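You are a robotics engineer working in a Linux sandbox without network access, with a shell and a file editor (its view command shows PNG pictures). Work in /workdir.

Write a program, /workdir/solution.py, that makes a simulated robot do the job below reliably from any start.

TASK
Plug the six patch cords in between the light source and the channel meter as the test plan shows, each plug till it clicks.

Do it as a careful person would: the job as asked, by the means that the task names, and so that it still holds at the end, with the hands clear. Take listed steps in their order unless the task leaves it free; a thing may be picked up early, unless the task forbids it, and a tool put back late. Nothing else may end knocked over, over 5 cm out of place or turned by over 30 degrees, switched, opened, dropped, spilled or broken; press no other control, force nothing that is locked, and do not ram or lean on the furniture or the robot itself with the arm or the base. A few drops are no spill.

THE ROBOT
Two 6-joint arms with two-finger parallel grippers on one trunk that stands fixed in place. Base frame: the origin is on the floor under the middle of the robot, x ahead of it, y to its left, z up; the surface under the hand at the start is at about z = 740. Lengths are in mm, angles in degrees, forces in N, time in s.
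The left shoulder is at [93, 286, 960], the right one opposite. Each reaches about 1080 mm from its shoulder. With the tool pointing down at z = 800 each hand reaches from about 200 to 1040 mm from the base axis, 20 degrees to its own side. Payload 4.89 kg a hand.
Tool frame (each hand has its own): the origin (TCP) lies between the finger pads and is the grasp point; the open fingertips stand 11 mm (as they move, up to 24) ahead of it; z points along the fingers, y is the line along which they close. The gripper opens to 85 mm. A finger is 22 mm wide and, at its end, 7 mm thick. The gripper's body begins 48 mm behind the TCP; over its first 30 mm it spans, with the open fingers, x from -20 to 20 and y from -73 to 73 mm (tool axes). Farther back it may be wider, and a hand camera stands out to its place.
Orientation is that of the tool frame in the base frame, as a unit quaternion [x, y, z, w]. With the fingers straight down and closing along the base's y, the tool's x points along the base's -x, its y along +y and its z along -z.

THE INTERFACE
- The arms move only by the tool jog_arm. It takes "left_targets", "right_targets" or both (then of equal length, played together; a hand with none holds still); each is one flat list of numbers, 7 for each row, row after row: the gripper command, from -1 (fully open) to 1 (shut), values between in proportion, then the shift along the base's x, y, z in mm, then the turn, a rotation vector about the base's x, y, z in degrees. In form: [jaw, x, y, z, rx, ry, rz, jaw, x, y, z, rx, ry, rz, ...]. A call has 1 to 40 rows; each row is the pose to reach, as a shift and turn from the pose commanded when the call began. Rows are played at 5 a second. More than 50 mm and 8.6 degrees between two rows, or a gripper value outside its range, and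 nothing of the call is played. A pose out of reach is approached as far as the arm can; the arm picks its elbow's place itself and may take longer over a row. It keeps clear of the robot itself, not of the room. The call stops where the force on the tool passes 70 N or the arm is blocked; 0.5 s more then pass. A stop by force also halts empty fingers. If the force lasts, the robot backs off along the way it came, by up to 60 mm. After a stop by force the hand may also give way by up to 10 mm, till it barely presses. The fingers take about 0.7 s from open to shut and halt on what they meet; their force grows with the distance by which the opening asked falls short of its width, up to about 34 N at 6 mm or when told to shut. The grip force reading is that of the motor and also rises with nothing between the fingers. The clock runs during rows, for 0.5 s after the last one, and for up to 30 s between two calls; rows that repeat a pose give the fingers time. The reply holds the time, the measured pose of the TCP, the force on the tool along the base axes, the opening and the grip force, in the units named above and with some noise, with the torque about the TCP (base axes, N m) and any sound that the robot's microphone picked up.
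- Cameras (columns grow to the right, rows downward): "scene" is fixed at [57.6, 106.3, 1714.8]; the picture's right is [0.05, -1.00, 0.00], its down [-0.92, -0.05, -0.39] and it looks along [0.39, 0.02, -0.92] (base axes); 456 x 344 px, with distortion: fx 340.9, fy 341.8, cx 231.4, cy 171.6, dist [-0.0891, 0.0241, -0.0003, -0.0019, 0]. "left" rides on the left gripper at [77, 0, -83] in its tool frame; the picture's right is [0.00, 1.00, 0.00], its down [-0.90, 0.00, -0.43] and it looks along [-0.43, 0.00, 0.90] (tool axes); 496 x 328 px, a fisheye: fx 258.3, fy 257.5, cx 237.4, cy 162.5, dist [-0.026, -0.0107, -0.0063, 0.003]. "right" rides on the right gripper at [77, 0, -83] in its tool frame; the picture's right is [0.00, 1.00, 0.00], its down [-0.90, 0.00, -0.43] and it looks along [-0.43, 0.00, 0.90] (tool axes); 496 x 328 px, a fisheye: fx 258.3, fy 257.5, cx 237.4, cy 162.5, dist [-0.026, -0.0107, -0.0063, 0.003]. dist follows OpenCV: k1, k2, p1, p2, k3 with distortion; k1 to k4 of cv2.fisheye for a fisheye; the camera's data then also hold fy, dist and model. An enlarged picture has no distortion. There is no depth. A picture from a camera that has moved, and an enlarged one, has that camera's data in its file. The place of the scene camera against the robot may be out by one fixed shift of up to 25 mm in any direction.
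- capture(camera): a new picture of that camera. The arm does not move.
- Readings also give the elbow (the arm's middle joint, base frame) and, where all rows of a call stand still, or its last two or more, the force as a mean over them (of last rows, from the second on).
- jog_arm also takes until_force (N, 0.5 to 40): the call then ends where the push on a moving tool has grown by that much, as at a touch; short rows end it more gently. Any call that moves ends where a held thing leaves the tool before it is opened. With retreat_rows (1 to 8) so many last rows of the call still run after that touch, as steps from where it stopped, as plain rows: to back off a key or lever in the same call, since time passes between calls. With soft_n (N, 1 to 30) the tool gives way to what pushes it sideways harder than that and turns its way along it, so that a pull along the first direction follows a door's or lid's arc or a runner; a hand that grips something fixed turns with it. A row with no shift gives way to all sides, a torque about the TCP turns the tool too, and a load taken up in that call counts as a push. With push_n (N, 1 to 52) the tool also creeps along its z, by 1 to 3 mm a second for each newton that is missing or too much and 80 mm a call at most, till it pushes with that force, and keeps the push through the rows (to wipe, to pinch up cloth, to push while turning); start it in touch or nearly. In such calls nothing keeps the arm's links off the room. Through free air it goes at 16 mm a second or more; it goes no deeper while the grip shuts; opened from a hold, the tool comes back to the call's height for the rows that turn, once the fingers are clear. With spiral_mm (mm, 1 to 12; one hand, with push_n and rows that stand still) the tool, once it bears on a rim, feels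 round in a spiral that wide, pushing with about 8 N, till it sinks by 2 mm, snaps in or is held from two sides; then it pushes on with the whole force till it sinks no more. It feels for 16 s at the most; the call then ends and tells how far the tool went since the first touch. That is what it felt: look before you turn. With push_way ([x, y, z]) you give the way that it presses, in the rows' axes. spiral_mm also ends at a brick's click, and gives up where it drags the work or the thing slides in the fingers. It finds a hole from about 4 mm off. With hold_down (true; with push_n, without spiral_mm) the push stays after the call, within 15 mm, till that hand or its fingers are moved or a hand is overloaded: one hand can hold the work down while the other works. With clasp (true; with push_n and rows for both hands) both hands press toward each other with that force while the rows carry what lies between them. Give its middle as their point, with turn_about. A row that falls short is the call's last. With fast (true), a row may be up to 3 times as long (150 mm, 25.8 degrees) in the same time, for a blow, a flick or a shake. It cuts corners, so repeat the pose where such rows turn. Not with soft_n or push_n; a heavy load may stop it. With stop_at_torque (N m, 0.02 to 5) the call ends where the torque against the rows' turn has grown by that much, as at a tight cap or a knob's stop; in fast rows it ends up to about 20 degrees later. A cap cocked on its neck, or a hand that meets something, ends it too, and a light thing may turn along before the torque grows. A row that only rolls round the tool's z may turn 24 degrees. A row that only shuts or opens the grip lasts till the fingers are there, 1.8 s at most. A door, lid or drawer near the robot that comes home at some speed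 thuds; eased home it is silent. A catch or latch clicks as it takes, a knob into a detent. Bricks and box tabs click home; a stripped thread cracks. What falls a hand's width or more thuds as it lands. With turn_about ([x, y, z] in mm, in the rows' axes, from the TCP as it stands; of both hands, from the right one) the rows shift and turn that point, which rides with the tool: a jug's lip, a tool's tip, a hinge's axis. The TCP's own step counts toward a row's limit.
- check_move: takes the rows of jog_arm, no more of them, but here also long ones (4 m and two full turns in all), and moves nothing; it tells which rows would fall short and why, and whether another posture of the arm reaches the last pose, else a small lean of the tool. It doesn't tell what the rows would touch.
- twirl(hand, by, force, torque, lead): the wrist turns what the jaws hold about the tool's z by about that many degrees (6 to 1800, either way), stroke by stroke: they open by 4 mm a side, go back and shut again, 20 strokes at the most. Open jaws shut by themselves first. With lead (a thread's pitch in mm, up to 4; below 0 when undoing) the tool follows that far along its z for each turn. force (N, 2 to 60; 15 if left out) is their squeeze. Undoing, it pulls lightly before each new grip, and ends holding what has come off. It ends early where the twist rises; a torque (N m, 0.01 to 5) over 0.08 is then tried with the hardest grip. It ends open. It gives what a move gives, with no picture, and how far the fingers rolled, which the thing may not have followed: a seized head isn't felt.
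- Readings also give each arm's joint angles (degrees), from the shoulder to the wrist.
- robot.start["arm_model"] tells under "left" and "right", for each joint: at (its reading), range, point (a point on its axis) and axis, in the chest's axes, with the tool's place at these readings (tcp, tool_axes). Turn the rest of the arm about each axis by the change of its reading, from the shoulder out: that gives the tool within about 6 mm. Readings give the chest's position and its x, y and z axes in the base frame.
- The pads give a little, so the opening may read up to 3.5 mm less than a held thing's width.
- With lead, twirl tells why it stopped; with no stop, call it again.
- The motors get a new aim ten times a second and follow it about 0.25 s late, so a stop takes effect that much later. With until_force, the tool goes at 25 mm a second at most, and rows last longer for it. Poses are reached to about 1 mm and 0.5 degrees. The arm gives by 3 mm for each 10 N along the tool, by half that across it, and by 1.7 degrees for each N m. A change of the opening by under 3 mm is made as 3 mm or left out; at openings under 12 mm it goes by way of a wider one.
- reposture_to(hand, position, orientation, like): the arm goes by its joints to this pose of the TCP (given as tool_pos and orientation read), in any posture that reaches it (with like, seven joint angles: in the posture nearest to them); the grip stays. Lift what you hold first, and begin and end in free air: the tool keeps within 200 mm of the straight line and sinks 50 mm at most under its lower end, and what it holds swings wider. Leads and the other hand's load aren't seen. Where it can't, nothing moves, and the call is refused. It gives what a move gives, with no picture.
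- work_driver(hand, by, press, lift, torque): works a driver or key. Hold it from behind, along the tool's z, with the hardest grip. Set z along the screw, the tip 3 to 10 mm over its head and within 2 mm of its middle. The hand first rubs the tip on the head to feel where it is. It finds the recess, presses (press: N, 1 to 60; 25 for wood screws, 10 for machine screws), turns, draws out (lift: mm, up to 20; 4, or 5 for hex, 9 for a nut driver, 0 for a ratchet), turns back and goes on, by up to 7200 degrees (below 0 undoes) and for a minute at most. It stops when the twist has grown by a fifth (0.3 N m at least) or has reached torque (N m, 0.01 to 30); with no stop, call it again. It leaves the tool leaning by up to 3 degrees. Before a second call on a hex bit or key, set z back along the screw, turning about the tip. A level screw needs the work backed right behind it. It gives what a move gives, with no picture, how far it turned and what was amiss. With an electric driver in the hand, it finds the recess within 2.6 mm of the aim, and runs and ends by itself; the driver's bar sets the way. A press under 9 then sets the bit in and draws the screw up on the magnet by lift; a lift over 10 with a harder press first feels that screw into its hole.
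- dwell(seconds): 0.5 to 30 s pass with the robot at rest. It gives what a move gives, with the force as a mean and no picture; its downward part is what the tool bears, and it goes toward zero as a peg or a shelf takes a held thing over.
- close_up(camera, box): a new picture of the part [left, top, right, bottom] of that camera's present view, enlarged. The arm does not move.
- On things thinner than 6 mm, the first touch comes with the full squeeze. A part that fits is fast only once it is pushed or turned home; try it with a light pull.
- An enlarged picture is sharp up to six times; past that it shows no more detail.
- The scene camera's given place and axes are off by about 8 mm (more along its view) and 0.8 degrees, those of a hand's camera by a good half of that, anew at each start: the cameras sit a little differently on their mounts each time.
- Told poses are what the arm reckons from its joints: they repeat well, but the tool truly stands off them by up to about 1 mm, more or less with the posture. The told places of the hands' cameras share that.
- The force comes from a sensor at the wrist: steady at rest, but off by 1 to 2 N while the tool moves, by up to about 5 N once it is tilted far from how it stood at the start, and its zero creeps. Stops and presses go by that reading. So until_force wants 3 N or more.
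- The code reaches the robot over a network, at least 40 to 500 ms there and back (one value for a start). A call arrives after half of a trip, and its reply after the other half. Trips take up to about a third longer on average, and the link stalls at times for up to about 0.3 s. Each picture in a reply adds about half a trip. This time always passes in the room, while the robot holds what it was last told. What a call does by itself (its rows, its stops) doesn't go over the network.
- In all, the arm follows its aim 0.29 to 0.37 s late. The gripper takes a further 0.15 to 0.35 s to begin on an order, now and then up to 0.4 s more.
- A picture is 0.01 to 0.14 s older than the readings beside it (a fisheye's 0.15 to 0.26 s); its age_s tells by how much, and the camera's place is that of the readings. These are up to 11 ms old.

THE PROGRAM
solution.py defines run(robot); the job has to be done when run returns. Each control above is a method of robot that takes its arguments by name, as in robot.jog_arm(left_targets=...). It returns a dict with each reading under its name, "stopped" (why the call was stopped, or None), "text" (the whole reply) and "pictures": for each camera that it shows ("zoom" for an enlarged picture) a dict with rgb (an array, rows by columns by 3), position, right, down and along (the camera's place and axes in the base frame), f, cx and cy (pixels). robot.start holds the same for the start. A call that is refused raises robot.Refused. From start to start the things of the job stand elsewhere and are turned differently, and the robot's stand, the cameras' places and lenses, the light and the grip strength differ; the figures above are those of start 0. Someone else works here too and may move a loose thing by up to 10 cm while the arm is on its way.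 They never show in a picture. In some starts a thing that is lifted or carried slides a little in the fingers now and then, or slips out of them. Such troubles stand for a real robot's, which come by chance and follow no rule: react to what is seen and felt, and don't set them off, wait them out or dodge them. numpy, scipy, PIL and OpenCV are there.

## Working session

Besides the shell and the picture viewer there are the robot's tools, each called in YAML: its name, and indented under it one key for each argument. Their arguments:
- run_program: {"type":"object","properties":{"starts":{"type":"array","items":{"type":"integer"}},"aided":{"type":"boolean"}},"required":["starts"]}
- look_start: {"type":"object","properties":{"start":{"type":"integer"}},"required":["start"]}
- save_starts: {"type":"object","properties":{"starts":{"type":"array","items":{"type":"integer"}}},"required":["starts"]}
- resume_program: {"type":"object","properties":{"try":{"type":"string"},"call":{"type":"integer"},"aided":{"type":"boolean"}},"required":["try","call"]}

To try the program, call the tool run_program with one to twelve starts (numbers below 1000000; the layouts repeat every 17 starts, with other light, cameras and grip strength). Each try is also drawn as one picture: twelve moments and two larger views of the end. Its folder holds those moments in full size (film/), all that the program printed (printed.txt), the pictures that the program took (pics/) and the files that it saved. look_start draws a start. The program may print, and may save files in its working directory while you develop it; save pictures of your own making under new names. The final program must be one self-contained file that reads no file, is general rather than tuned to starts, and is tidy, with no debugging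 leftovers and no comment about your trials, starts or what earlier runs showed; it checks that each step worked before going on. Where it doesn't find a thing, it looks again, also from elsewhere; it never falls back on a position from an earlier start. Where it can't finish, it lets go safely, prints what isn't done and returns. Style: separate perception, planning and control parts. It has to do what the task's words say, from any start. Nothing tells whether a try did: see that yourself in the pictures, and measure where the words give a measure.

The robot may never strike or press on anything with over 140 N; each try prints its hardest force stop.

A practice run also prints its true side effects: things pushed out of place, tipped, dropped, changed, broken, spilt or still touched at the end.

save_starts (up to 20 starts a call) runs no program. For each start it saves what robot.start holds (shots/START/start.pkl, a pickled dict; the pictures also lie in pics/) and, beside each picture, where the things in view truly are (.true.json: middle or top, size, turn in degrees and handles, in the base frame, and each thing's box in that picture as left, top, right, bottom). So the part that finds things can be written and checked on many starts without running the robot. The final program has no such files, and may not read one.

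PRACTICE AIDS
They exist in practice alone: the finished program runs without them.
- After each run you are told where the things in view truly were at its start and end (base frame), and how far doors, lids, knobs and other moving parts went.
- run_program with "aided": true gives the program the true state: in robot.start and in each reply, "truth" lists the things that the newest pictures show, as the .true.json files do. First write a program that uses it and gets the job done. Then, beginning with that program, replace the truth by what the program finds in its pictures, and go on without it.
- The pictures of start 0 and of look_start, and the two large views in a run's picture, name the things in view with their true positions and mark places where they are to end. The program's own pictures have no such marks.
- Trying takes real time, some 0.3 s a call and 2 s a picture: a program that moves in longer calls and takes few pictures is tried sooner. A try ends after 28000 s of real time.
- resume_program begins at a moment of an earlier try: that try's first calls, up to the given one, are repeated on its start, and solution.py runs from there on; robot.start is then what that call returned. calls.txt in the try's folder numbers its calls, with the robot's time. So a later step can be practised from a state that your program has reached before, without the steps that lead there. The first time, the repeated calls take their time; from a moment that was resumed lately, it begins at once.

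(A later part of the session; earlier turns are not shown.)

run_program:
  starts: [0,22,26,12,14,11,13,2]
  aided: true

```text
start 0: the program ran to its end; ended at 1441 s after 710 calls; force stops 0; side effects: none; picture: runs/013_start0/film.png
truly, at the start (base frame, mm): orange patch cord middle [318.0, 304.0, 742.0]; orange plug middle [455.0, 322.0, 745.0], turned -93.0 degrees; orange plug middle [452.0, 274.0, 745.0], turned -93.0 degrees; blue patch cord middle [347.0, 202.0, 742.0]; blue plug middle [484.0, 220.0, 745.0], turned -93.0 degrees; blue plug middle [481.0, 172.0, 745.0], turned -93.0 degrees; teal patch cord middle [306.0, 76.0, 742.0]; teal plug middle [433.0, 129.0, 745.0], turned -77.0 degrees; teal plug middle [444.0, 82.0, 745.0], turned -77.0 degrees; green patch cord middle [315.0, -65.0, 742.0]; green plug middle [421.0, 22.0, 745.0], turned -67.0 degrees; green plug middle [446.0, -20.0, 745.0], turned -62.0 degrees; purple patch cord middle [329.0, -77.0, 743.0]; purple plug middle [467.0, -68.0, 745.0], turned -98.0 degrees; purple plug middle [461.0, -117.0, 745.0], turned -95.0 degrees; yellow patch cord middle [333.0, -243.0, 742.0]
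truly, at the end (base frame, mm): orange patch cord middle [425.0, 61.0, 765.0]; orange plug middle [516.0, -94.0, 785.0], turned -93.0 degrees; orange plug middle [527.0, 207.0, 785.0], turned -89.0 degrees; blue patch cord middle [404.0, 181.0, 755.0]; blue plug middle [460.0, 348.0, 747.0], turned -95.0 degrees; blue plug middle [528.0, 99.0, 785.0], turned -90.0 degrees; teal patch cord middle [431.0, 112.0, 759.0]; teal plug middle [526.0, 278.0, 785.0], turned -88.0 degrees; teal plug middle [517.0, -58.0, 785.0], turned -93.0 degrees; green patch cord middle [417.0, 56.0, 760.0]; green plug middle [528.0, 134.0, 785.0], turned -88.0 degrees; green plug middle [519.0, -22.0, 785.0], turned -93.0 degrees; purple patch cord middle [422.0, 1.0, 765.0]; purple plug middle [527.0, 170.0, 785.0], turned -87.0 degrees; purple plug middle [513.0, -166.0, 785.0], turned -94.0 degrees; yellow patch cord middle [414.0, 126.0, 762.0]
Not done: the blue cord is not in socket 5 from the left on the right instrument; the plug did not click.
real 2966 s, in calls 2907 s

start 22: the program ran to its end; ended at 2337 s after 970 calls; force stops 0; side effects: none; picture: runs/013_start22/film.png
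truly, at the start (base frame, mm): orange patch cord middle [361.0, 307.0, 742.0]; orange plug middle [498.0, 322.0, 745.0], turned -94.0 degrees; orange plug middle [495.0, 274.0, 745.0], turned -94.0 degrees; blue patch cord middle [380.0, 217.0, 742.0]; blue plug middle [517.0, 231.0, 745.0], turned -94.0 degrees; blue plug middle [514.0, 183.0, 745.0], turned -94.0 degrees; teal patch cord middle [368.0, 115.0, 742.0]; teal plug middle [506.0, 121.0, 745.0], turned -98.0 degrees; teal plug middle [499.0, 73.0, 745.0], turned -98.0 degrees; green patch cord middle [371.0, -13.0, 742.0]; green plug middle [506.0, 17.0, 745.0], turned -88.0 degrees; green plug middle [508.0, -31.0, 745.0], turned -88.0 degrees; purple patch cord middle [383.0, -96.0, 742.0]; purple plug middle [517.0, -67.0, 745.0], turned -88.0 degrees; purple plug middle [519.0, -115.0, 745.0], turned -88.0 degrees; yellow patch cord middle [361.0, -173.0, 742.0]
truly, at the end (base frame, mm): orange patch cord middle [495.0, 66.0, 770.0]; orange plug middle [589.0, -90.0, 785.0], turned -97.0 degrees; orange plug middle [586.0, 213.0, 785.0], turned -88.0 degrees; blue patch cord middle [468.0, 1.0, 752.0]; blue plug middle [588.0, 106.0, 785.0], turned -90.0 degrees; blue plug middle [484.0, -160.0, 747.0], turned -91.0 degrees; teal patch cord middle [499.0, 98.0, 758.0]; teal plug middle [585.0, 285.0, 785.0], turned -86.0 degrees; teal plug middle [592.0, -55.0, 785.0], turned -94.0 degrees; green patch cord middle [467.0, 46.0, 755.0]; green plug middle [587.0, 142.0, 785.0], turned -88.0 degrees; green plug middle [595.0, -19.0, 785.0], turned -95.0 degrees; purple patch cord middle [487.0, 12.0, 761.0]; purple plug middle [587.0, 177.0, 785.0], turned -87.0 degrees; purple plug middle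 [582.0, -161.0, 785.0], turned -97.0 degrees; yellow patch cord middle [469.0, 91.0, 767.0]
Not done: the yellow cord is not in socket 1 from the left on the right instrument; the plug has slid too far in the fingers.
Not done: the blue cord is not in socket 5 from the left on the right instrument; the plug did not click.
real 4363 s, in calls 4293 s

start 26: the program ran to its end; ended at 2928 s after 1188 calls; force stops 0; side effects: none; picture: runs/013_start26/film.png
truly, at the start (base frame, mm): orange patch cord middle [463.0, 320.0, 742.0]; orange plug middle [599.0, 344.0, 745.0], turned -90.0 degrees; orange plug middle [598.0, 296.0, 745.0], turned -90.0 degrees; blue patch cord middle [353.0, 189.0, 742.0]; blue plug middle [482.0, 236.0, 745.0], turned -80.0 degrees; blue plug middle [491.0, 189.0, 745.0], turned -80.0 degrees; teal patch cord middle [356.0, 57.0, 742.0]; teal plug middle [493.0, 74.0, 745.0], turned -93.0 degrees; teal plug middle [491.0, 26.0, 745.0], turned -93.0 degrees; green patch cord middle [323.0, -12.0, 742.0]; green plug middle [461.0, -10.0, 745.0], turned -99.0 degrees; green plug middle [453.0, -58.0, 745.0], turned -99.0 degrees; purple patch cord middle [297.0, -172.0, 743.0]; purple plug middle [420.0, -114.0, 745.0], turned -70.0 degrees; purple plug middle [430.0, -154.0, 745.0], turned -93.0 degrees; yellow patch cord middle [326.0, -212.0, 742.0]
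truly, at the end (base frame, mm): orange patch cord middle [407.0, 264.0, 743.0]; orange plug middle [598.0, 343.0, 745.0], turned -87.0 degrees; orange plug middle [433.0, 192.0, 747.0], turned -113.0 degrees; blue patch cord middle [328.0, 173.0, 743.0]; blue plug middle [482.0, 234.0, 745.0], turned -64.0 degrees; blue plug middle [418.0, 102.0, 748.0], turned -112.0 degrees; teal patch cord middle [410.0, 64.0, 760.0]; teal plug middle [389.0, 141.0, 749.0], turned 139.0 degrees; teal plug middle [523.0, -109.0, 785.0], turned -99.0 degrees; green patch cord middle [404.0, -5.0, 755.0]; green plug middle [532.0, 86.0, 785.0], turned -87.0 degrees; green plug middle [527.0, -74.0, 785.0], turned -96.0 degrees; purple patch cord middle [423.0, -42.0, 760.0]; purple plug middle [531.0, 122.0, 785.0], turned -86.0 degrees; purple plug middle [510.0, -216.0, 785.0], turned -99.0 degrees; yellow patch cord middle [433.0, 73.0, 760.0]
Not done: the aqua cord is not in socket 1 from the left on the left instrument; the plug has slid too far in the fingers.
Not done: the orange cord is not in socket 3 from the left on the left instrument; the plug did not click.
Not done: the blue cord is not in socket 6 from the left on the left instrument; the cord holds the plug back.
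Not done: the orange cord is not in socket 4 from the left on the right instrument; the plug did not click.
Not done: the blue cord is not in socket 5 from the left on the right instrument; the cord holds the plug back.
real 5290 s, in calls 5199 s

start 12: the program ran to its end; ended at 1002 s after 563 calls; force stops 0; side effects: none; picture: runs/013_start12/film.png
truly, at the start (base frame, mm): orange patch cord middle [446.0, 254.0, 742.0]; orange plug middle [581.0, 282.0, 745.0], turned -88.0 degrees; orange plug middle [582.0, 234.0, 745.0], turned -88.0 degrees; blue patch cord middle [399.0, 92.0, 743.0]; blue plug middle [518.0, 165.0, 745.0], turned -68.0 degrees; blue plug middle [533.0, 120.0, 745.0], turned -71.0 degrees; teal patch cord middle [450.0, 53.0, 742.0]; teal plug middle [587.0, 71.0, 745.0], turned -92.0 degrees; teal plug middle [585.0, 23.0, 745.0], turned -93.0 degrees; green patch cord middle [386.0, -6.0, 743.0]; green plug middle [516.0, -11.0, 745.0], turned -97.0 degrees; green plug middle [516.0, -57.0, 745.0], turned -123.0 degrees; purple patch cord middle [424.0, -53.0, 743.0]; purple plug middle [542.0, -99.0, 745.0], turned -105.0 degrees; purple plug middle [534.0, -144.0, 745.0], turned -119.0 degrees; yellow patch cord middle [385.0, -224.0, 742.0]
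truly, at the end (base frame, mm): orange patch cord middle [507.0, -72.0, 776.0]; orange plug middle [628.0, -146.0, 785.0], turned -93.0 degrees; orange plug middle [539.0, -154.0, 761.0], turned -124.0 degrees; blue patch cord middle [515.0, -55.0, 767.0]; blue plug middle [625.0, -181.0, 785.0], turned -96.0 degrees; blue plug middle [634.0, 49.0, 785.0], turned -89.0 degrees; teal patch cord middle [546.0, 61.0, 758.0]; teal plug middle [634.0, 230.0, 785.0], turned -90.0 degrees; teal plug middle [630.0, -110.0, 785.0], turned -93.0 degrees; green patch cord middle [525.0, 9.0, 757.0]; green plug middle [634.0, 86.0, 785.0], turned -90.0 degrees; green plug middle [631.0, -75.0, 785.0], turned -93.0 degrees; purple patch cord middle [536.0, -47.0, 766.0]; purple plug middle [634.0, 121.0, 785.0], turned -89.0 degrees; purple plug middle [625.0, -218.0, 785.0], turned -94.0 degrees; yellow patch cord middle [530.0, 44.0, 768.0]
Not done: the orange cord is not in socket 3 from the left on the left instrument; the plug can be taken neither by its body nor by its cord.
real 1839 s, in calls 1788 s

start 14: the program ran to its end; ended at 2354 s after 1078 calls; force stops 0; side effects: none; picture: runs/013_start14/film.png
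truly, at the start (base frame, mm): orange patch cord middle [362.0, 250.0, 744.0]; orange plug middle [472.0, 334.0, 745.0], turned -69.0 degrees; orange plug middle [487.0, 292.0, 745.0], turned -81.0 degrees; blue patch cord middle [374.0, 245.0, 742.0]; blue plug middle [510.0, 235.0, 745.0], turned -102.0 degrees; blue plug middle [500.0, 189.0, 745.0], turned -103.0 degrees; teal patch cord middle [271.0, 157.0, 742.0]; teal plug middle [404.0, 192.0, 745.0], turned -85.0 degrees; teal plug middle [408.0, 144.0, 745.0], turned -85.0 degrees; green patch cord middle [313.0, 28.0, 742.0]; green plug middle [449.0, 52.0, 745.0], turned -90.0 degrees; green plug middle [449.0, 4.0, 745.0], turned -90.0 degrees; purple patch cord middle [343.0, -76.0, 742.0]; purple plug middle [478.0, -50.0, 745.0], turned -89.0 degrees; purple plug middle [479.0, -98.0, 745.0], turned -89.0 degrees; yellow patch cord middle [258.0, -106.0, 743.0]
truly, at the end (base frame, mm): orange patch cord middle [345.0, 225.0, 745.0]; orange plug middle [449.0, 265.0, 747.0], turned -81.0 degrees; orange plug middle [450.0, 194.0, 745.0], turned -68.0 degrees; blue patch cord middle [349.0, 174.0, 742.0]; blue plug middle [510.0, 235.0, 745.0], turned -92.0 degrees; blue plug middle [448.0, 127.0, 745.0], turned -85.0 degrees; teal patch cord middle [287.0, 70.0, 743.0]; teal plug middle [405.0, 192.0, 745.0], turned -72.0 degrees; teal plug middle [418.0, 19.0, 745.0], turned -84.0 degrees; green patch cord middle [358.0, 2.0, 747.0]; green plug middle [450.0, 50.0, 745.0], turned -100.0 degrees; green plug middle [516.0, -21.0, 785.0], turned -92.0 degrees; purple patch cord middle [365.0, 13.0, 744.0]; purple plug middle [455.0, -29.0, 748.0], turned -107.0 degrees; purple plug middle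 [482.0, -97.0, 745.0], turned -116.0 degrees; yellow patch cord middle [286.0, -23.0, 743.0]
Not done: the aqua cord is not in socket 1 from the left on the left instrument; the plug did not click.
Not done: the yellow cord is not in socket 2 from the left on the left instrument; the plug did not click.
Not done: the orange cord is not in socket 3 from the left on the left instrument; the plug has slid too far in the fingers.
Not done: the violet cord is not in socket 4 from the left on the left instrument; the plug has slid too far in the fingers.
Not done: the green cord is not in socket 5 from the left on the left instrument; the plug did not click.
Not done: the blue cord is not in socket 6 from the left on the left instrument; the plug has slid too far in the fingers.
Not done: the yellow cord is not in socket 1 from the left on the right instrument; the plug did not click.
Not done: the aqua cord is not in socket 3 from the left on the right instrument; the plug did not click.
Not done: the orange cord is not in socket 4 from the left on the right instrument; the plug has slid too far in the fingers.
Not done: the blue cord is not in socket 5 from the left on the right instrument; the plug has slid too far in the fingers.
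Not done: the violet cord is not in socket 6 from the left on the right instrument; the plug has slid too far in the fingers.
real 4055 s, in calls 3970 s

start 11: the program ran to its end; ended at 2034 s after 925 calls; force stops 0; side effects: none; picture: runs/013_start11/film.png
truly, at the start (base frame, mm): orange patch cord middle [436.0, 207.0, 742.0]; orange plug middle [569.0, 171.0, 745.0], turned -115.0 degrees; orange plug middle [548.0, 127.0, 745.0], turned -115.0 degrees; blue patch cord middle [449.0, -31.0, 745.0]; blue plug middle [547.0, 65.0, 745.0], turned -58.0 degrees; blue plug middle [576.0, 26.0, 745.0], turned -55.0 degrees; teal patch cord middle [412.0, -37.0, 744.0]; teal plug middle [547.0, -22.0, 745.0], turned -101.0 degrees; teal plug middle [546.0, -73.0, 745.0], turned -84.0 degrees; green patch cord middle [456.0, -96.0, 743.0]; green plug middle [592.0, -115.0, 745.0], turned -106.0 degrees; green plug middle [579.0, -161.0, 745.0], turned -107.0 degrees; purple patch cord middle [406.0, -204.0, 742.0]; purple plug middle [543.0, -218.0, 745.0], turned -106.0 degrees; purple plug middle [530.0, -264.0, 745.0], turned -106.0 degrees; yellow patch cord middle [424.0, -337.0, 742.0]
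truly, at the end (base frame, mm): orange patch cord middle [488.0, 7.0, 756.0]; orange plug middle [482.0, 137.0, 750.0], turned 156.0 degrees; orange plug middle [619.0, 64.0, 785.0], turned -88.0 degrees; blue patch cord middle [498.0, -77.0, 754.0]; blue plug middle [521.0, -118.0, 749.0], turned -34.0 degrees; blue plug middle [622.0, -43.0, 785.0], turned -89.0 degrees; teal patch cord middle [482.0, -94.0, 751.0]; teal plug middle [509.0, 21.0, 750.0], turned 135.0 degrees; teal plug middle [522.0, -57.0, 746.0], turned -174.0 degrees; green patch cord middle [501.0, -112.0, 754.0]; green plug middle [621.0, -8.0, 785.0], turned -87.0 degrees; green plug middle [562.0, -174.0, 747.0], turned -73.0 degrees; purple patch cord middle [485.0, -108.0, 755.0]; purple plug middle [620.0, 28.0, 785.0], turned -87.0 degrees; purple plug middle [559.0, -223.0, 750.0], turned -84.0 degrees; yellow patch cord middle [449.0, -259.0, 744.0]
Not done: the aqua cord is not in socket 1 from the left on the left instrument; the plug did not click.
Not done: the yellow cord is not in socket 2 from the left on the left instrument; the plug has slid too far in the fingers.
Not done: the yellow cord is not in socket 1 from the left on the right instrument; the plug has slid too far in the fingers.
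Not done: the green cord is not in socket 2 from the left on the right instrument; the plug has slid too far in the fingers.
Not done: the aqua cord is not in socket 3 from the left on the right instrument; the plug did not click.
Not done: the orange cord is not in socket 4 from the left on the right instrument; the plug has slid too far in the fingers.
Not done: the blue cord is not in socket 5 from the left on the right instrument; the plug has slid too far in the fingers.
Not done: the violet cord is not in socket 6 from the left on the right instrument; the plug has slid too far in the fingers.
real 4493 s, in calls 4387 s

start 13: the program ran to its end; ended at 1299 s after 646 calls; force stops 0; side effects: none; picture: runs/013_start13/film.png
truly, at the start (base frame, mm): orange patch cord middle [401.0, 277.0, 743.0]; orange plug middle [506.0, 366.0, 746.0], turned -60.0 degrees; orange plug middle [530.0, 324.0, 746.0], turned -60.0 degrees; blue patch cord middle [408.0, 319.0, 742.0]; blue plug middle [536.0, 267.0, 745.0], turned -122.0 degrees; blue plug middle [511.0, 227.0, 745.0], turned -121.0 degrees; teal patch cord middle [407.0, 101.0, 742.0]; teal plug middle [530.0, 165.0, 745.0], turned -72.0 degrees; teal plug middle [543.0, 119.0, 745.0], turned -77.0 degrees; green patch cord middle [395.0, 48.0, 742.0]; green plug middle [531.0, 71.0, 745.0], turned -87.0 degrees; green plug middle [532.0, 24.0, 745.0], turned -91.0 degrees; purple patch cord middle [329.0, -87.0, 743.0]; purple plug middle [433.0, 4.0, 745.0], turned -59.0 degrees; purple plug middle [457.0, -37.0, 745.0], turned -59.0 degrees; yellow patch cord middle [335.0, -163.0, 742.0]
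truly, at the end (base frame, mm): orange patch cord middle [461.0, 187.0, 759.0]; orange plug middle [515.0, 286.0, 747.0], turned -2.0 degrees; orange plug middle [530.0, 278.0, 747.0], turned -16.0 degrees; blue patch cord middle [442.0, 203.0, 758.0]; blue plug middle [428.0, 384.0, 747.0], turned 128.0 degrees; blue plug middle [583.0, 149.0, 785.0], turned -89.0 degrees; teal patch cord middle [461.0, 226.0, 764.0]; teal plug middle [583.0, 329.0, 785.0], turned -87.0 degrees; teal plug middle [512.0, 218.0, 745.0], turned 59.0 degrees; green patch cord middle [438.0, 112.0, 751.0]; green plug middle [583.0, 186.0, 784.0], turned -90.0 degrees; green plug middle [503.0, -53.0, 748.0], turned -106.0 degrees; purple patch cord middle [416.0, 108.0, 749.0]; purple plug middle [583.0, 221.0, 784.0], turned -87.0 degrees; purple plug middle [459.0, -35.0, 745.0], turned -87.0 degrees; yellow patch cord middle [376.0, -82.0, 742.0]
Not done: the yellow cord is not in socket 2 from the left on the left instrument; the plug has slid too far in the fingers.
Not done: the orange cord is not in socket 3 from the left on the left instrument; the plug is not where it was seen.
Not done: the yellow cord is not in socket 1 from the left on the right instrument; the plug has slid too far in the fingers.
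Not done: the green cord is not in socket 2 from the left on the right instrument; the plug has slid too far in the fingers.
Not done: the aqua cord is not in socket 3 from the left on the right instrument; the plug can be taken neither by its body nor by its cord.
Not done: the orange cord is not in socket 4 from the left on the right instrument; the plug is not where it was seen.
Not done: the blue cord is not in socket 5 from the left on the right instrument; the plug has slid too far in the fingers.
Not done: the violet cord is not in socket 6 from the left on the right instrument; it was not got to.
real 2523 s, in calls 2447 s

start 2: the program ran to its end; ended at 2124 s after 952 calls; force stops 0; side effects: none; picture: runs/013_start2/film.png
truly, at the start (base frame, mm): orange patch cord middle [325.0, 288.0, 742.0]; orange plug middle [458.0, 252.0, 745.0], turned -115.0 degrees; orange plug middle [437.0, 208.0, 745.0], turned -115.0 degrees; blue patch cord middle [314.0, 55.0, 742.0]; blue plug middle [427.0, 136.0, 745.0], turned -64.0 degrees; blue plug middle [445.0, 92.0, 745.0], turned -71.0 degrees; teal patch cord middle [291.0, 2.0, 743.0]; teal plug middle [420.0, 32.0, 745.0], turned -77.0 degrees; teal plug middle [432.0, -11.0, 745.0], turned -88.0 degrees; green patch cord middle [285.0, -102.0, 742.0]; green plug middle [421.0, -62.0, 745.0], turned -82.0 degrees; green plug middle [418.0, -109.0, 745.0], turned -89.0 degrees; purple patch cord middle [267.0, -150.0, 742.0]; purple plug middle [401.0, -152.0, 745.0], turned -89.0 degrees; purple plug middle [398.0, -196.0, 745.0], turned -100.0 degrees; yellow patch cord middle [364.0, -270.0, 742.0]
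truly, at the end (base frame, mm): orange patch cord middle [352.0, 164.0, 751.0]; orange plug middle [430.0, 258.0, 750.0], turned -85.0 degrees; orange plug middle [511.0, 115.0, 785.0], turned -90.0 degrees; blue patch cord middle [409.0, 33.0, 750.0]; blue plug middle [420.0, 132.0, 745.0], turned -29.0 degrees; blue plug middle [509.0, 8.0, 785.0], turned -93.0 degrees; teal patch cord middle [402.0, 20.0, 756.0]; teal plug middle [512.0, 187.0, 785.0], turned -90.0 degrees; teal plug middle [439.0, -30.0, 746.0], turned -40.0 degrees; green patch cord middle [340.0, -67.0, 746.0]; green plug middle [455.0, 18.0, 746.0], turned -96.0 degrees; green plug middle [447.0, -206.0, 749.0], turned -63.0 degrees; purple patch cord middle [347.0, -40.0, 751.0]; purple plug middle [510.0, 79.0, 785.0], turned -90.0 degrees; purple plug middle [398.0, -196.0, 745.0], turned -101.0 degrees; yellow patch cord middle [349.0, -215.0, 745.0]
Not done: the yellow cord is not in socket 2 from the left on the left instrument; the plug has slid too far in the fingers.
Not done: the green cord is not in socket 5 from the left on the left instrument; the plug has slid too far in the fingers.
Not done: the yellow cord is not in socket 1 from the left on the right instrument; the plug has slid too far in the fingers.
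Not done: the green cord is not in socket 2 from the left on the right instrument; the plug has slid too far in the fingers.
Not done: the aqua cord is not in socket 3 from the left on the right instrument; the plug has slid too far in the fingers.
Not done: the orange cord is not in socket 4 from the left on the right instrument; the plug has slid too far in the fingers.
Not done: the blue cord is not in socket 5 from the left on the right instrument; it was not got to.
Not done: the violet cord is not in socket 6 from the left on the right instrument; it was not got to.
real 4027 s, in calls 3931 s
```

```bash
cd /workdir && cat > dev/brief.py <<'E'
import sys,re
def nums(s): return [float(x) for x in re.findall(r'-?\d+\.\d+',s)]
for run in sys.argv[1:]:
    print('##',run); out=''
    for l in open(f'/workdir/runs/{run}/log.txt'):
        w=l.split()
        if len(w)<2: continue
        k=w[1]; n=nums(l)
        if k=='=====': out+=f"\n{w[0]:>4} {w[2][:3]}{'ABCDEF123456'[int(w[3][1])*6+int(w[4][0])] if w[3]!='None' else '?'} t{w[-1]}"
        elif k=='route' and w[2]!='1': out+=f' route{w[2]}'
        elif k=='behind': out+=f' @{w[0]}({n[0]:.0f},{n[1]:.0f},{n[3]:.0f}'+('' if 'True' in l else f' z{n[2]-740:.0f} p{n[4]:.0f} r{n[5]:.0f} s{n[6]:.1f}')+')'
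        elif k in('drag','spiral','lay'): out+=f' {k.upper()}'
        elif k=='down' and n[2]>1.5: out+=f' short{n[2]:.0f}'
        elif k=='free' and n[0]>0: out+=f' back{n[0]:.0f}'
        elif k=='closed' and abs(n[0]-13.65)>.35: out+=f' closed{w[2]}'
        elif k=='start': out+=' |'
        elif k=='push': out+=f' {-n[0]:.1f}/{-n[3]:.0f}N'+('*' if 'snap' in l else '')+('s' if 'True' in l else '')
        elif k=='SETBACK': out+=' !'+' '.join(w[2:]).replace('the plug ','')[:22]
        elif k=='inspect' or 'Traceback' in l or 'Error' in l: out+='\n'+l.strip()[:200]
    print(out)
E
python3 dev/brief.py 013_start0 013_start14 013_start12; sed -n 6,45p runs/013_start14/log.txt | cut -c1-200
```

```text
## 013_start0

  38 oraC t1 @44(452,273,-3) | -0.5/10N*
  68 aquA t1 @73(433,129,13) | -0.4/10N*
  97 greE t1 @102(420,21,23 z8 p4 r-4 s0.7) | -0.6/12N*
 126 gre2 t1 @131(446,-22,33) | -0.6/11N*
 155 aqu3 t1 @160(443,82,13) | 3.4/1Ns | 3.0/1Ns | -0.9/10N*
 200 bluF t1 @205(481,171,-3) | -1.0/10N*
 231 yel1 t1 @239(454,-173,21) | -1.1/13N*
 263 vio6 t1 @268(462,-117,-5) | -0.8/10N*
 292 vioD t1 @297(472,-60,-38) route4 back54 LAY
 320 vioD t2 @326(455,65,6 z10 p14 r-2 s0.8) | -1.3/10N*
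 352 yelB t1 @357(472,-213,-40) | -0.8/12N*
 382 blu5 t1 @387(483,219,-3) route4 | 8.9/3Ns | 8.7/1Ns | 9.2/2Ns SPIRAL | 6.3/1Ns !did not click LAY
 449 ora4 t1 !can be taken neither b
 455 ora4 t2 @460(453,317,42) LAY
 478 ora4 t3 @483(418,355,2) | -1.0/12N*
 508 blu5 t2 @513(431,282,42 z11 p-2 r-87 s0.8) closed11.30 LAY
 531 blu5 t3 @536(429,347,26 z9 p-1 r56 s0.9) closed11.30 LAY
 554 blu5 t4 @559(429,283,-4 z9 p-1 r43 s0.7) | 3.6/1Ns | 3.2/1Ns | 3.4/1Ns | 2.7/-1Ns !did not click LAY
 614 blu5 t5 @619(428,354,24 z6 p-2 r-34 s0.7) | 4.5/2Ns | 3.6/2Ns | 3.7/1Ns | 3.7/2Ns !did not click LAY
 675 blu5 t6 @680(436,290,9 z7 p0 r94 s0.7) closed10.80 LAY
700 inspect 0 {0: -0.2, 1: -0.3, 2: -0.5, 3: -0.4, 4: -2.0, 5: 0.2}
709 inspect 1 {0: -0.2, 1: -0.1, 2: -0.0, 3: -0.4, 4: None, 5: -0.3}
## 013_start14

  38 aqu3 t1 @43(408,144,5) | 3.3/-0Ns | 3.2/1Ns | 3.2/0Ns | 3.6/1Ns !did not click LAY
  98 greE t1 @104(448,52,0) !has slid too far in th LAY
 127 greE t2 @132(447,128,-0) !has slid too far in th LAY
 155 bluF t1 @160(500,188,-13) !has slid too far in th LAY
 183 bluF t2 @188(448,138,8) !has slid too far in th LAY
 211 bluF t3 @216(417,-20,-7) !has slid too far in th LAY
 239 gre2 t3 @244(448,5,-21) | 3.1/3Ns | 3.4/1Ns | 3.0/2Ns | 3.7/0Ns !did not click LAY
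 301 aqu3 t2 @306(446,89,-0) | 4.6/0Ns | 3.5/2Ns | 3.6/3Ns | 3.9/-2Ns !did not click LAY
 361 oraC t1 @366(486,292,9) !has slid too far in th LAY
 389 oraC t2 @394(471,333,21) !has slid too far in th LAY
 417 bluF t4 @422(429,124,25) !has slid too far in th LAY
 445 aqu3 t3 @450(446,7,0) | 3.7/-2Ns | 3.1/0Ns | 3.7/-0Ns | 3.3/0Ns !did not click LAY
 503 vioD t1 @508(477,-50,1) !has slid too far in th LAY
 531 aqu3 t4 @536(447,89,-0) | 3.5/-1Ns | 3.7/0Ns | 3.7/3Ns | 3.5/0Ns !did not click LAY
 589 vioD t2 @594(429,1,-21) !has slid too far in th LAY
 617 yel1 t1 @623(386,-154,-30 z7 p0 r-0 s0.8) | 3.0/2Ns | 2.9/2Ns | 3.2/2Ns | 2.9/2Ns !did not click LAY
 678 yel1 t2 @683(435,-2,-0) | 1.3/-3Ns | 3.4/1Ns | 1.2/-5Ns | 3.2/1Ns !did not click LAY
 736 yel1 t3 @741(446,-0,-0) | 2.7/-1Ns | 1.6/-2Ns | 1.8/-3Ns | 2.6/1Ns !did not click LAY
 794 vioD t3 @802(438,89,-7) !has slid too far in th LAY
 825 oraC t3 @830(436,265,19) !has slid too far in th LAY
 853 yel1 t4 @858(446,-2,0) | 3.1/-1Ns | 3.1/1Ns | 3.6/1Ns | 3.4/1Ns !did not click LAY
 910 aqu3 t5 @915(448,-39,-9) | 3.9/-1Ns | 3.9/1Ns | 4.1/3Ns | 3.9/0Ns !did not click LAY
 968 gre2 t4 @974(439,-132,-8) | -1.4/11N*
 998 oraC t4 @1004(444,336,24) !has slid too far in th LAY
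1027 vioD t4 @1032(447,158,3) !has slid too far in th LAY
1055 bluF t5 @1060(438,126,10) !has slid too far in th LAY
## 013_start12

  38 oraC t1 @46(582,234,2) | 3.4/1Ns | 3.5/1Ns | 4.0/-2Ns | 3.4/2Ns !did not click LAY
  98 aquA t1 @103(586,70,-2) | -0.6/11N*
 127 bluF t1 @132(532,129,-12 z7 p1 r1 s0.8) | -0.7/10N*
 158 greE t1 @163(516,-11,-7) | -0.8/11N*
 187 vioD t1 @192(542,-99,-15) | -1.2/11N*
 216 gre2 t1 @227(536,-50,-76) | -1.3/10N*
 251 vio6 t1 @257(533,-145,-30) | -0.7/13N*
 281 yel1 t1 @286(522,-216,-6) | -0.6/9N*
 310 aqu3 t1 @315(585,21,-3) | -0.4/11N*
 339 blu5 t1 @344(518,165,19) route4 back54 | -1.4/11N*
 378 yelB t1 @383(517,-264,-6) | -0.7/12N*
 408 oraC t2 !can be taken neither b
 414 oraC t3 DRAG
 430 ora4 t4 @435(566,215,70) route4 | -0.1/12N*
 464 oraC t1 @469(542,-157,-37 z16 p29 r-76 s0.3) !is not where it was se
 478 oraC t2 !no plug is seen there
 487 ora? t3
496 inspect 0 {0: -1.6, 1: -0.1, 2: None, 3: 0.1, 4: 0.2, 5: 0.8}
505 inspect 1 {0: 0.4, 1: -0.1, 2: -0.1, 3: -0.4, 4: 1.5, 5: -0.3} !can be taken neither b
 511 ora? t4 !can be taken neither b
 517 ora? t5
526 inspect 0 {0: -0.1, 1: -0.4, 2: None, 3: -0.3, 4: -0.0, 5: 0.5}
535 inspect 1 {0: 0.4, 1: -0.0, 2: 0.1, 3: -0.2, 4: 1.7, 5: -0.0} !can be taken neither b
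 541 ora? t6 !can be taken neither b
550 inspect 0 {0: -0.1, 1: -0.3, 2: None, 3: -0.2, 4: 0.0, 5: 0.5}
562 inspect 1 {0: 1.8, 1: 1.2, 2: 1.2, 3: 0.7, 4: 1.2, 5: 0.8}
  38 overview or1.00/0.0(472,332,20) or1.00/0.0(487,290,8) ye0.96/0.0(385,-155,-30) ye0.53/0.1(268,-390,-170) gr1.00/0.0(448,2,0) gr1.00/0.0(448,50,0) aq1.00/0.0(407,142,4) aq1.00/1.0(403,190,4) bl1.0
  38 costs aq142>12:4.66 gr2>11:4.90 bl186>05:5.06 vi-52>03:5.41 vi-100>15:5.58 gr50>04:5.76
  38 ===== aqua (1, 2) try 1
  41 above [408.01 144.21 745.50] [4.00 0.00 0.00] 1.00
  43 behind [408.04 143.98 745.50] [4.74 0.00 0.00] 0.75 True
  44 route 1 [] grip [-175.26 15.00 -180.00] 22.00
  47 down [0.23 0.29 -0.04] [-0.05 -0.90 -0.79] False
  48 closed 13.60
  49 free 0.00 0.00
  49 gripped [0.82 0.13 0.00] 0.84 err [0.07 -0.00 -0.10] [-0.00 0.95 -0.00]
  50 carried 13.60 [-0.77 -0.71 -0.34]  None
  51 panel 1 [0.33 -0.26 0.00] 0.10 1.00
  53 inhand [0.35 0.01 -0.09] [0.00 -2.68 -0.00] 0.76 slide [1.13 0.13 0.57]
  55 inhand [-0.10 0.10 0.03] [0.00 0.05 0.00] 0.75 slide [0.03 0.04 0.04]
  55 socket [0.00 0.41 0.15] 0.50
  58 start [-13.46 -0.49 -0.61] [-0.19 -0.01 0.52]
  59   push [-3.31 0.01 -0.14] [0.08 -0.29 -1.59]  True
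  63 inhand [-0.06 0.31 -0.21] [0.00 -0.15 -0.00] 0.78 slide [0.25 0.22 0.20]
  63 socket [0.00 0.08 0.08] 0.48
  66 start [-13.01 -0.71 -0.85] [-0.25 0.09 -0.05]
  67   push [-3.17 -0.17 -0.01] [-1.05 0.21 0.26]  True
  71 inhand [0.01 -0.14 -0.10] [0.00 -0.05 0.00] 0.78 slide [0.08 0.08 0.07]
  71 socket [0.00 -0.40 0.26] 0.41
  74 start [-12.88 0.58 -0.91] [0.34 -0.02 0.11]
  75   push [-3.21 0.53 -0.03] [-0.18 0.89 0.29]  True
  79 inhand [-0.17 0.19 0.00] [-0.00 0.10 0.00] 0.76 slide [0.08 0.10 0.11]
  79 socket [0.00 0.18 -0.04] 0.54
  82 start [-13.63 -0.00 0.24] [0.19 -0.14 -0.21]
  83   push [-3.61 0.08 0.06] [-1.04 0.50 -0.37]  True
  85 SETBACK the plug did not click
  87 lay [446.83 88.47 745.50] [0.00 0.00 0.00]
  88 carried 13.60 [0.50 -0.90 -1.00]  None
  98 overview or1.00/0.0(472,332,20) or1.00/0.0(487,290,8) ye0.96/0.0(385,-155,-30) ye0.52/0.1(270,-390,-172) gr1.00/0.0(448,3,0) gr1.00/0.0(448,50,0) aq1.00/0.0(445,86,0) aq1.00/1.0(403,190,14) bl1.0
  98 costs gr50>04:4.29 bl186>05:4.29 gr3>11:4.44 aq86>12:4.66 vi-52>03:4.76 or290>02:5.32
  98 ===== green (0, 4) try 1
 102 above [447.65 51.98 745.50] [0.00 0.00 0.00] 1.00
 104 behind [447.70 52.06 745.50] [0.00 0.00 0.00] 0.76 True
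 105 route 1 [] grip [-180.00 15.00 -180.00] 22.00
 108 down [0.19 -0.55 0.06] [1.09 -0.57 0.28] False
 109 closed 13.60
```

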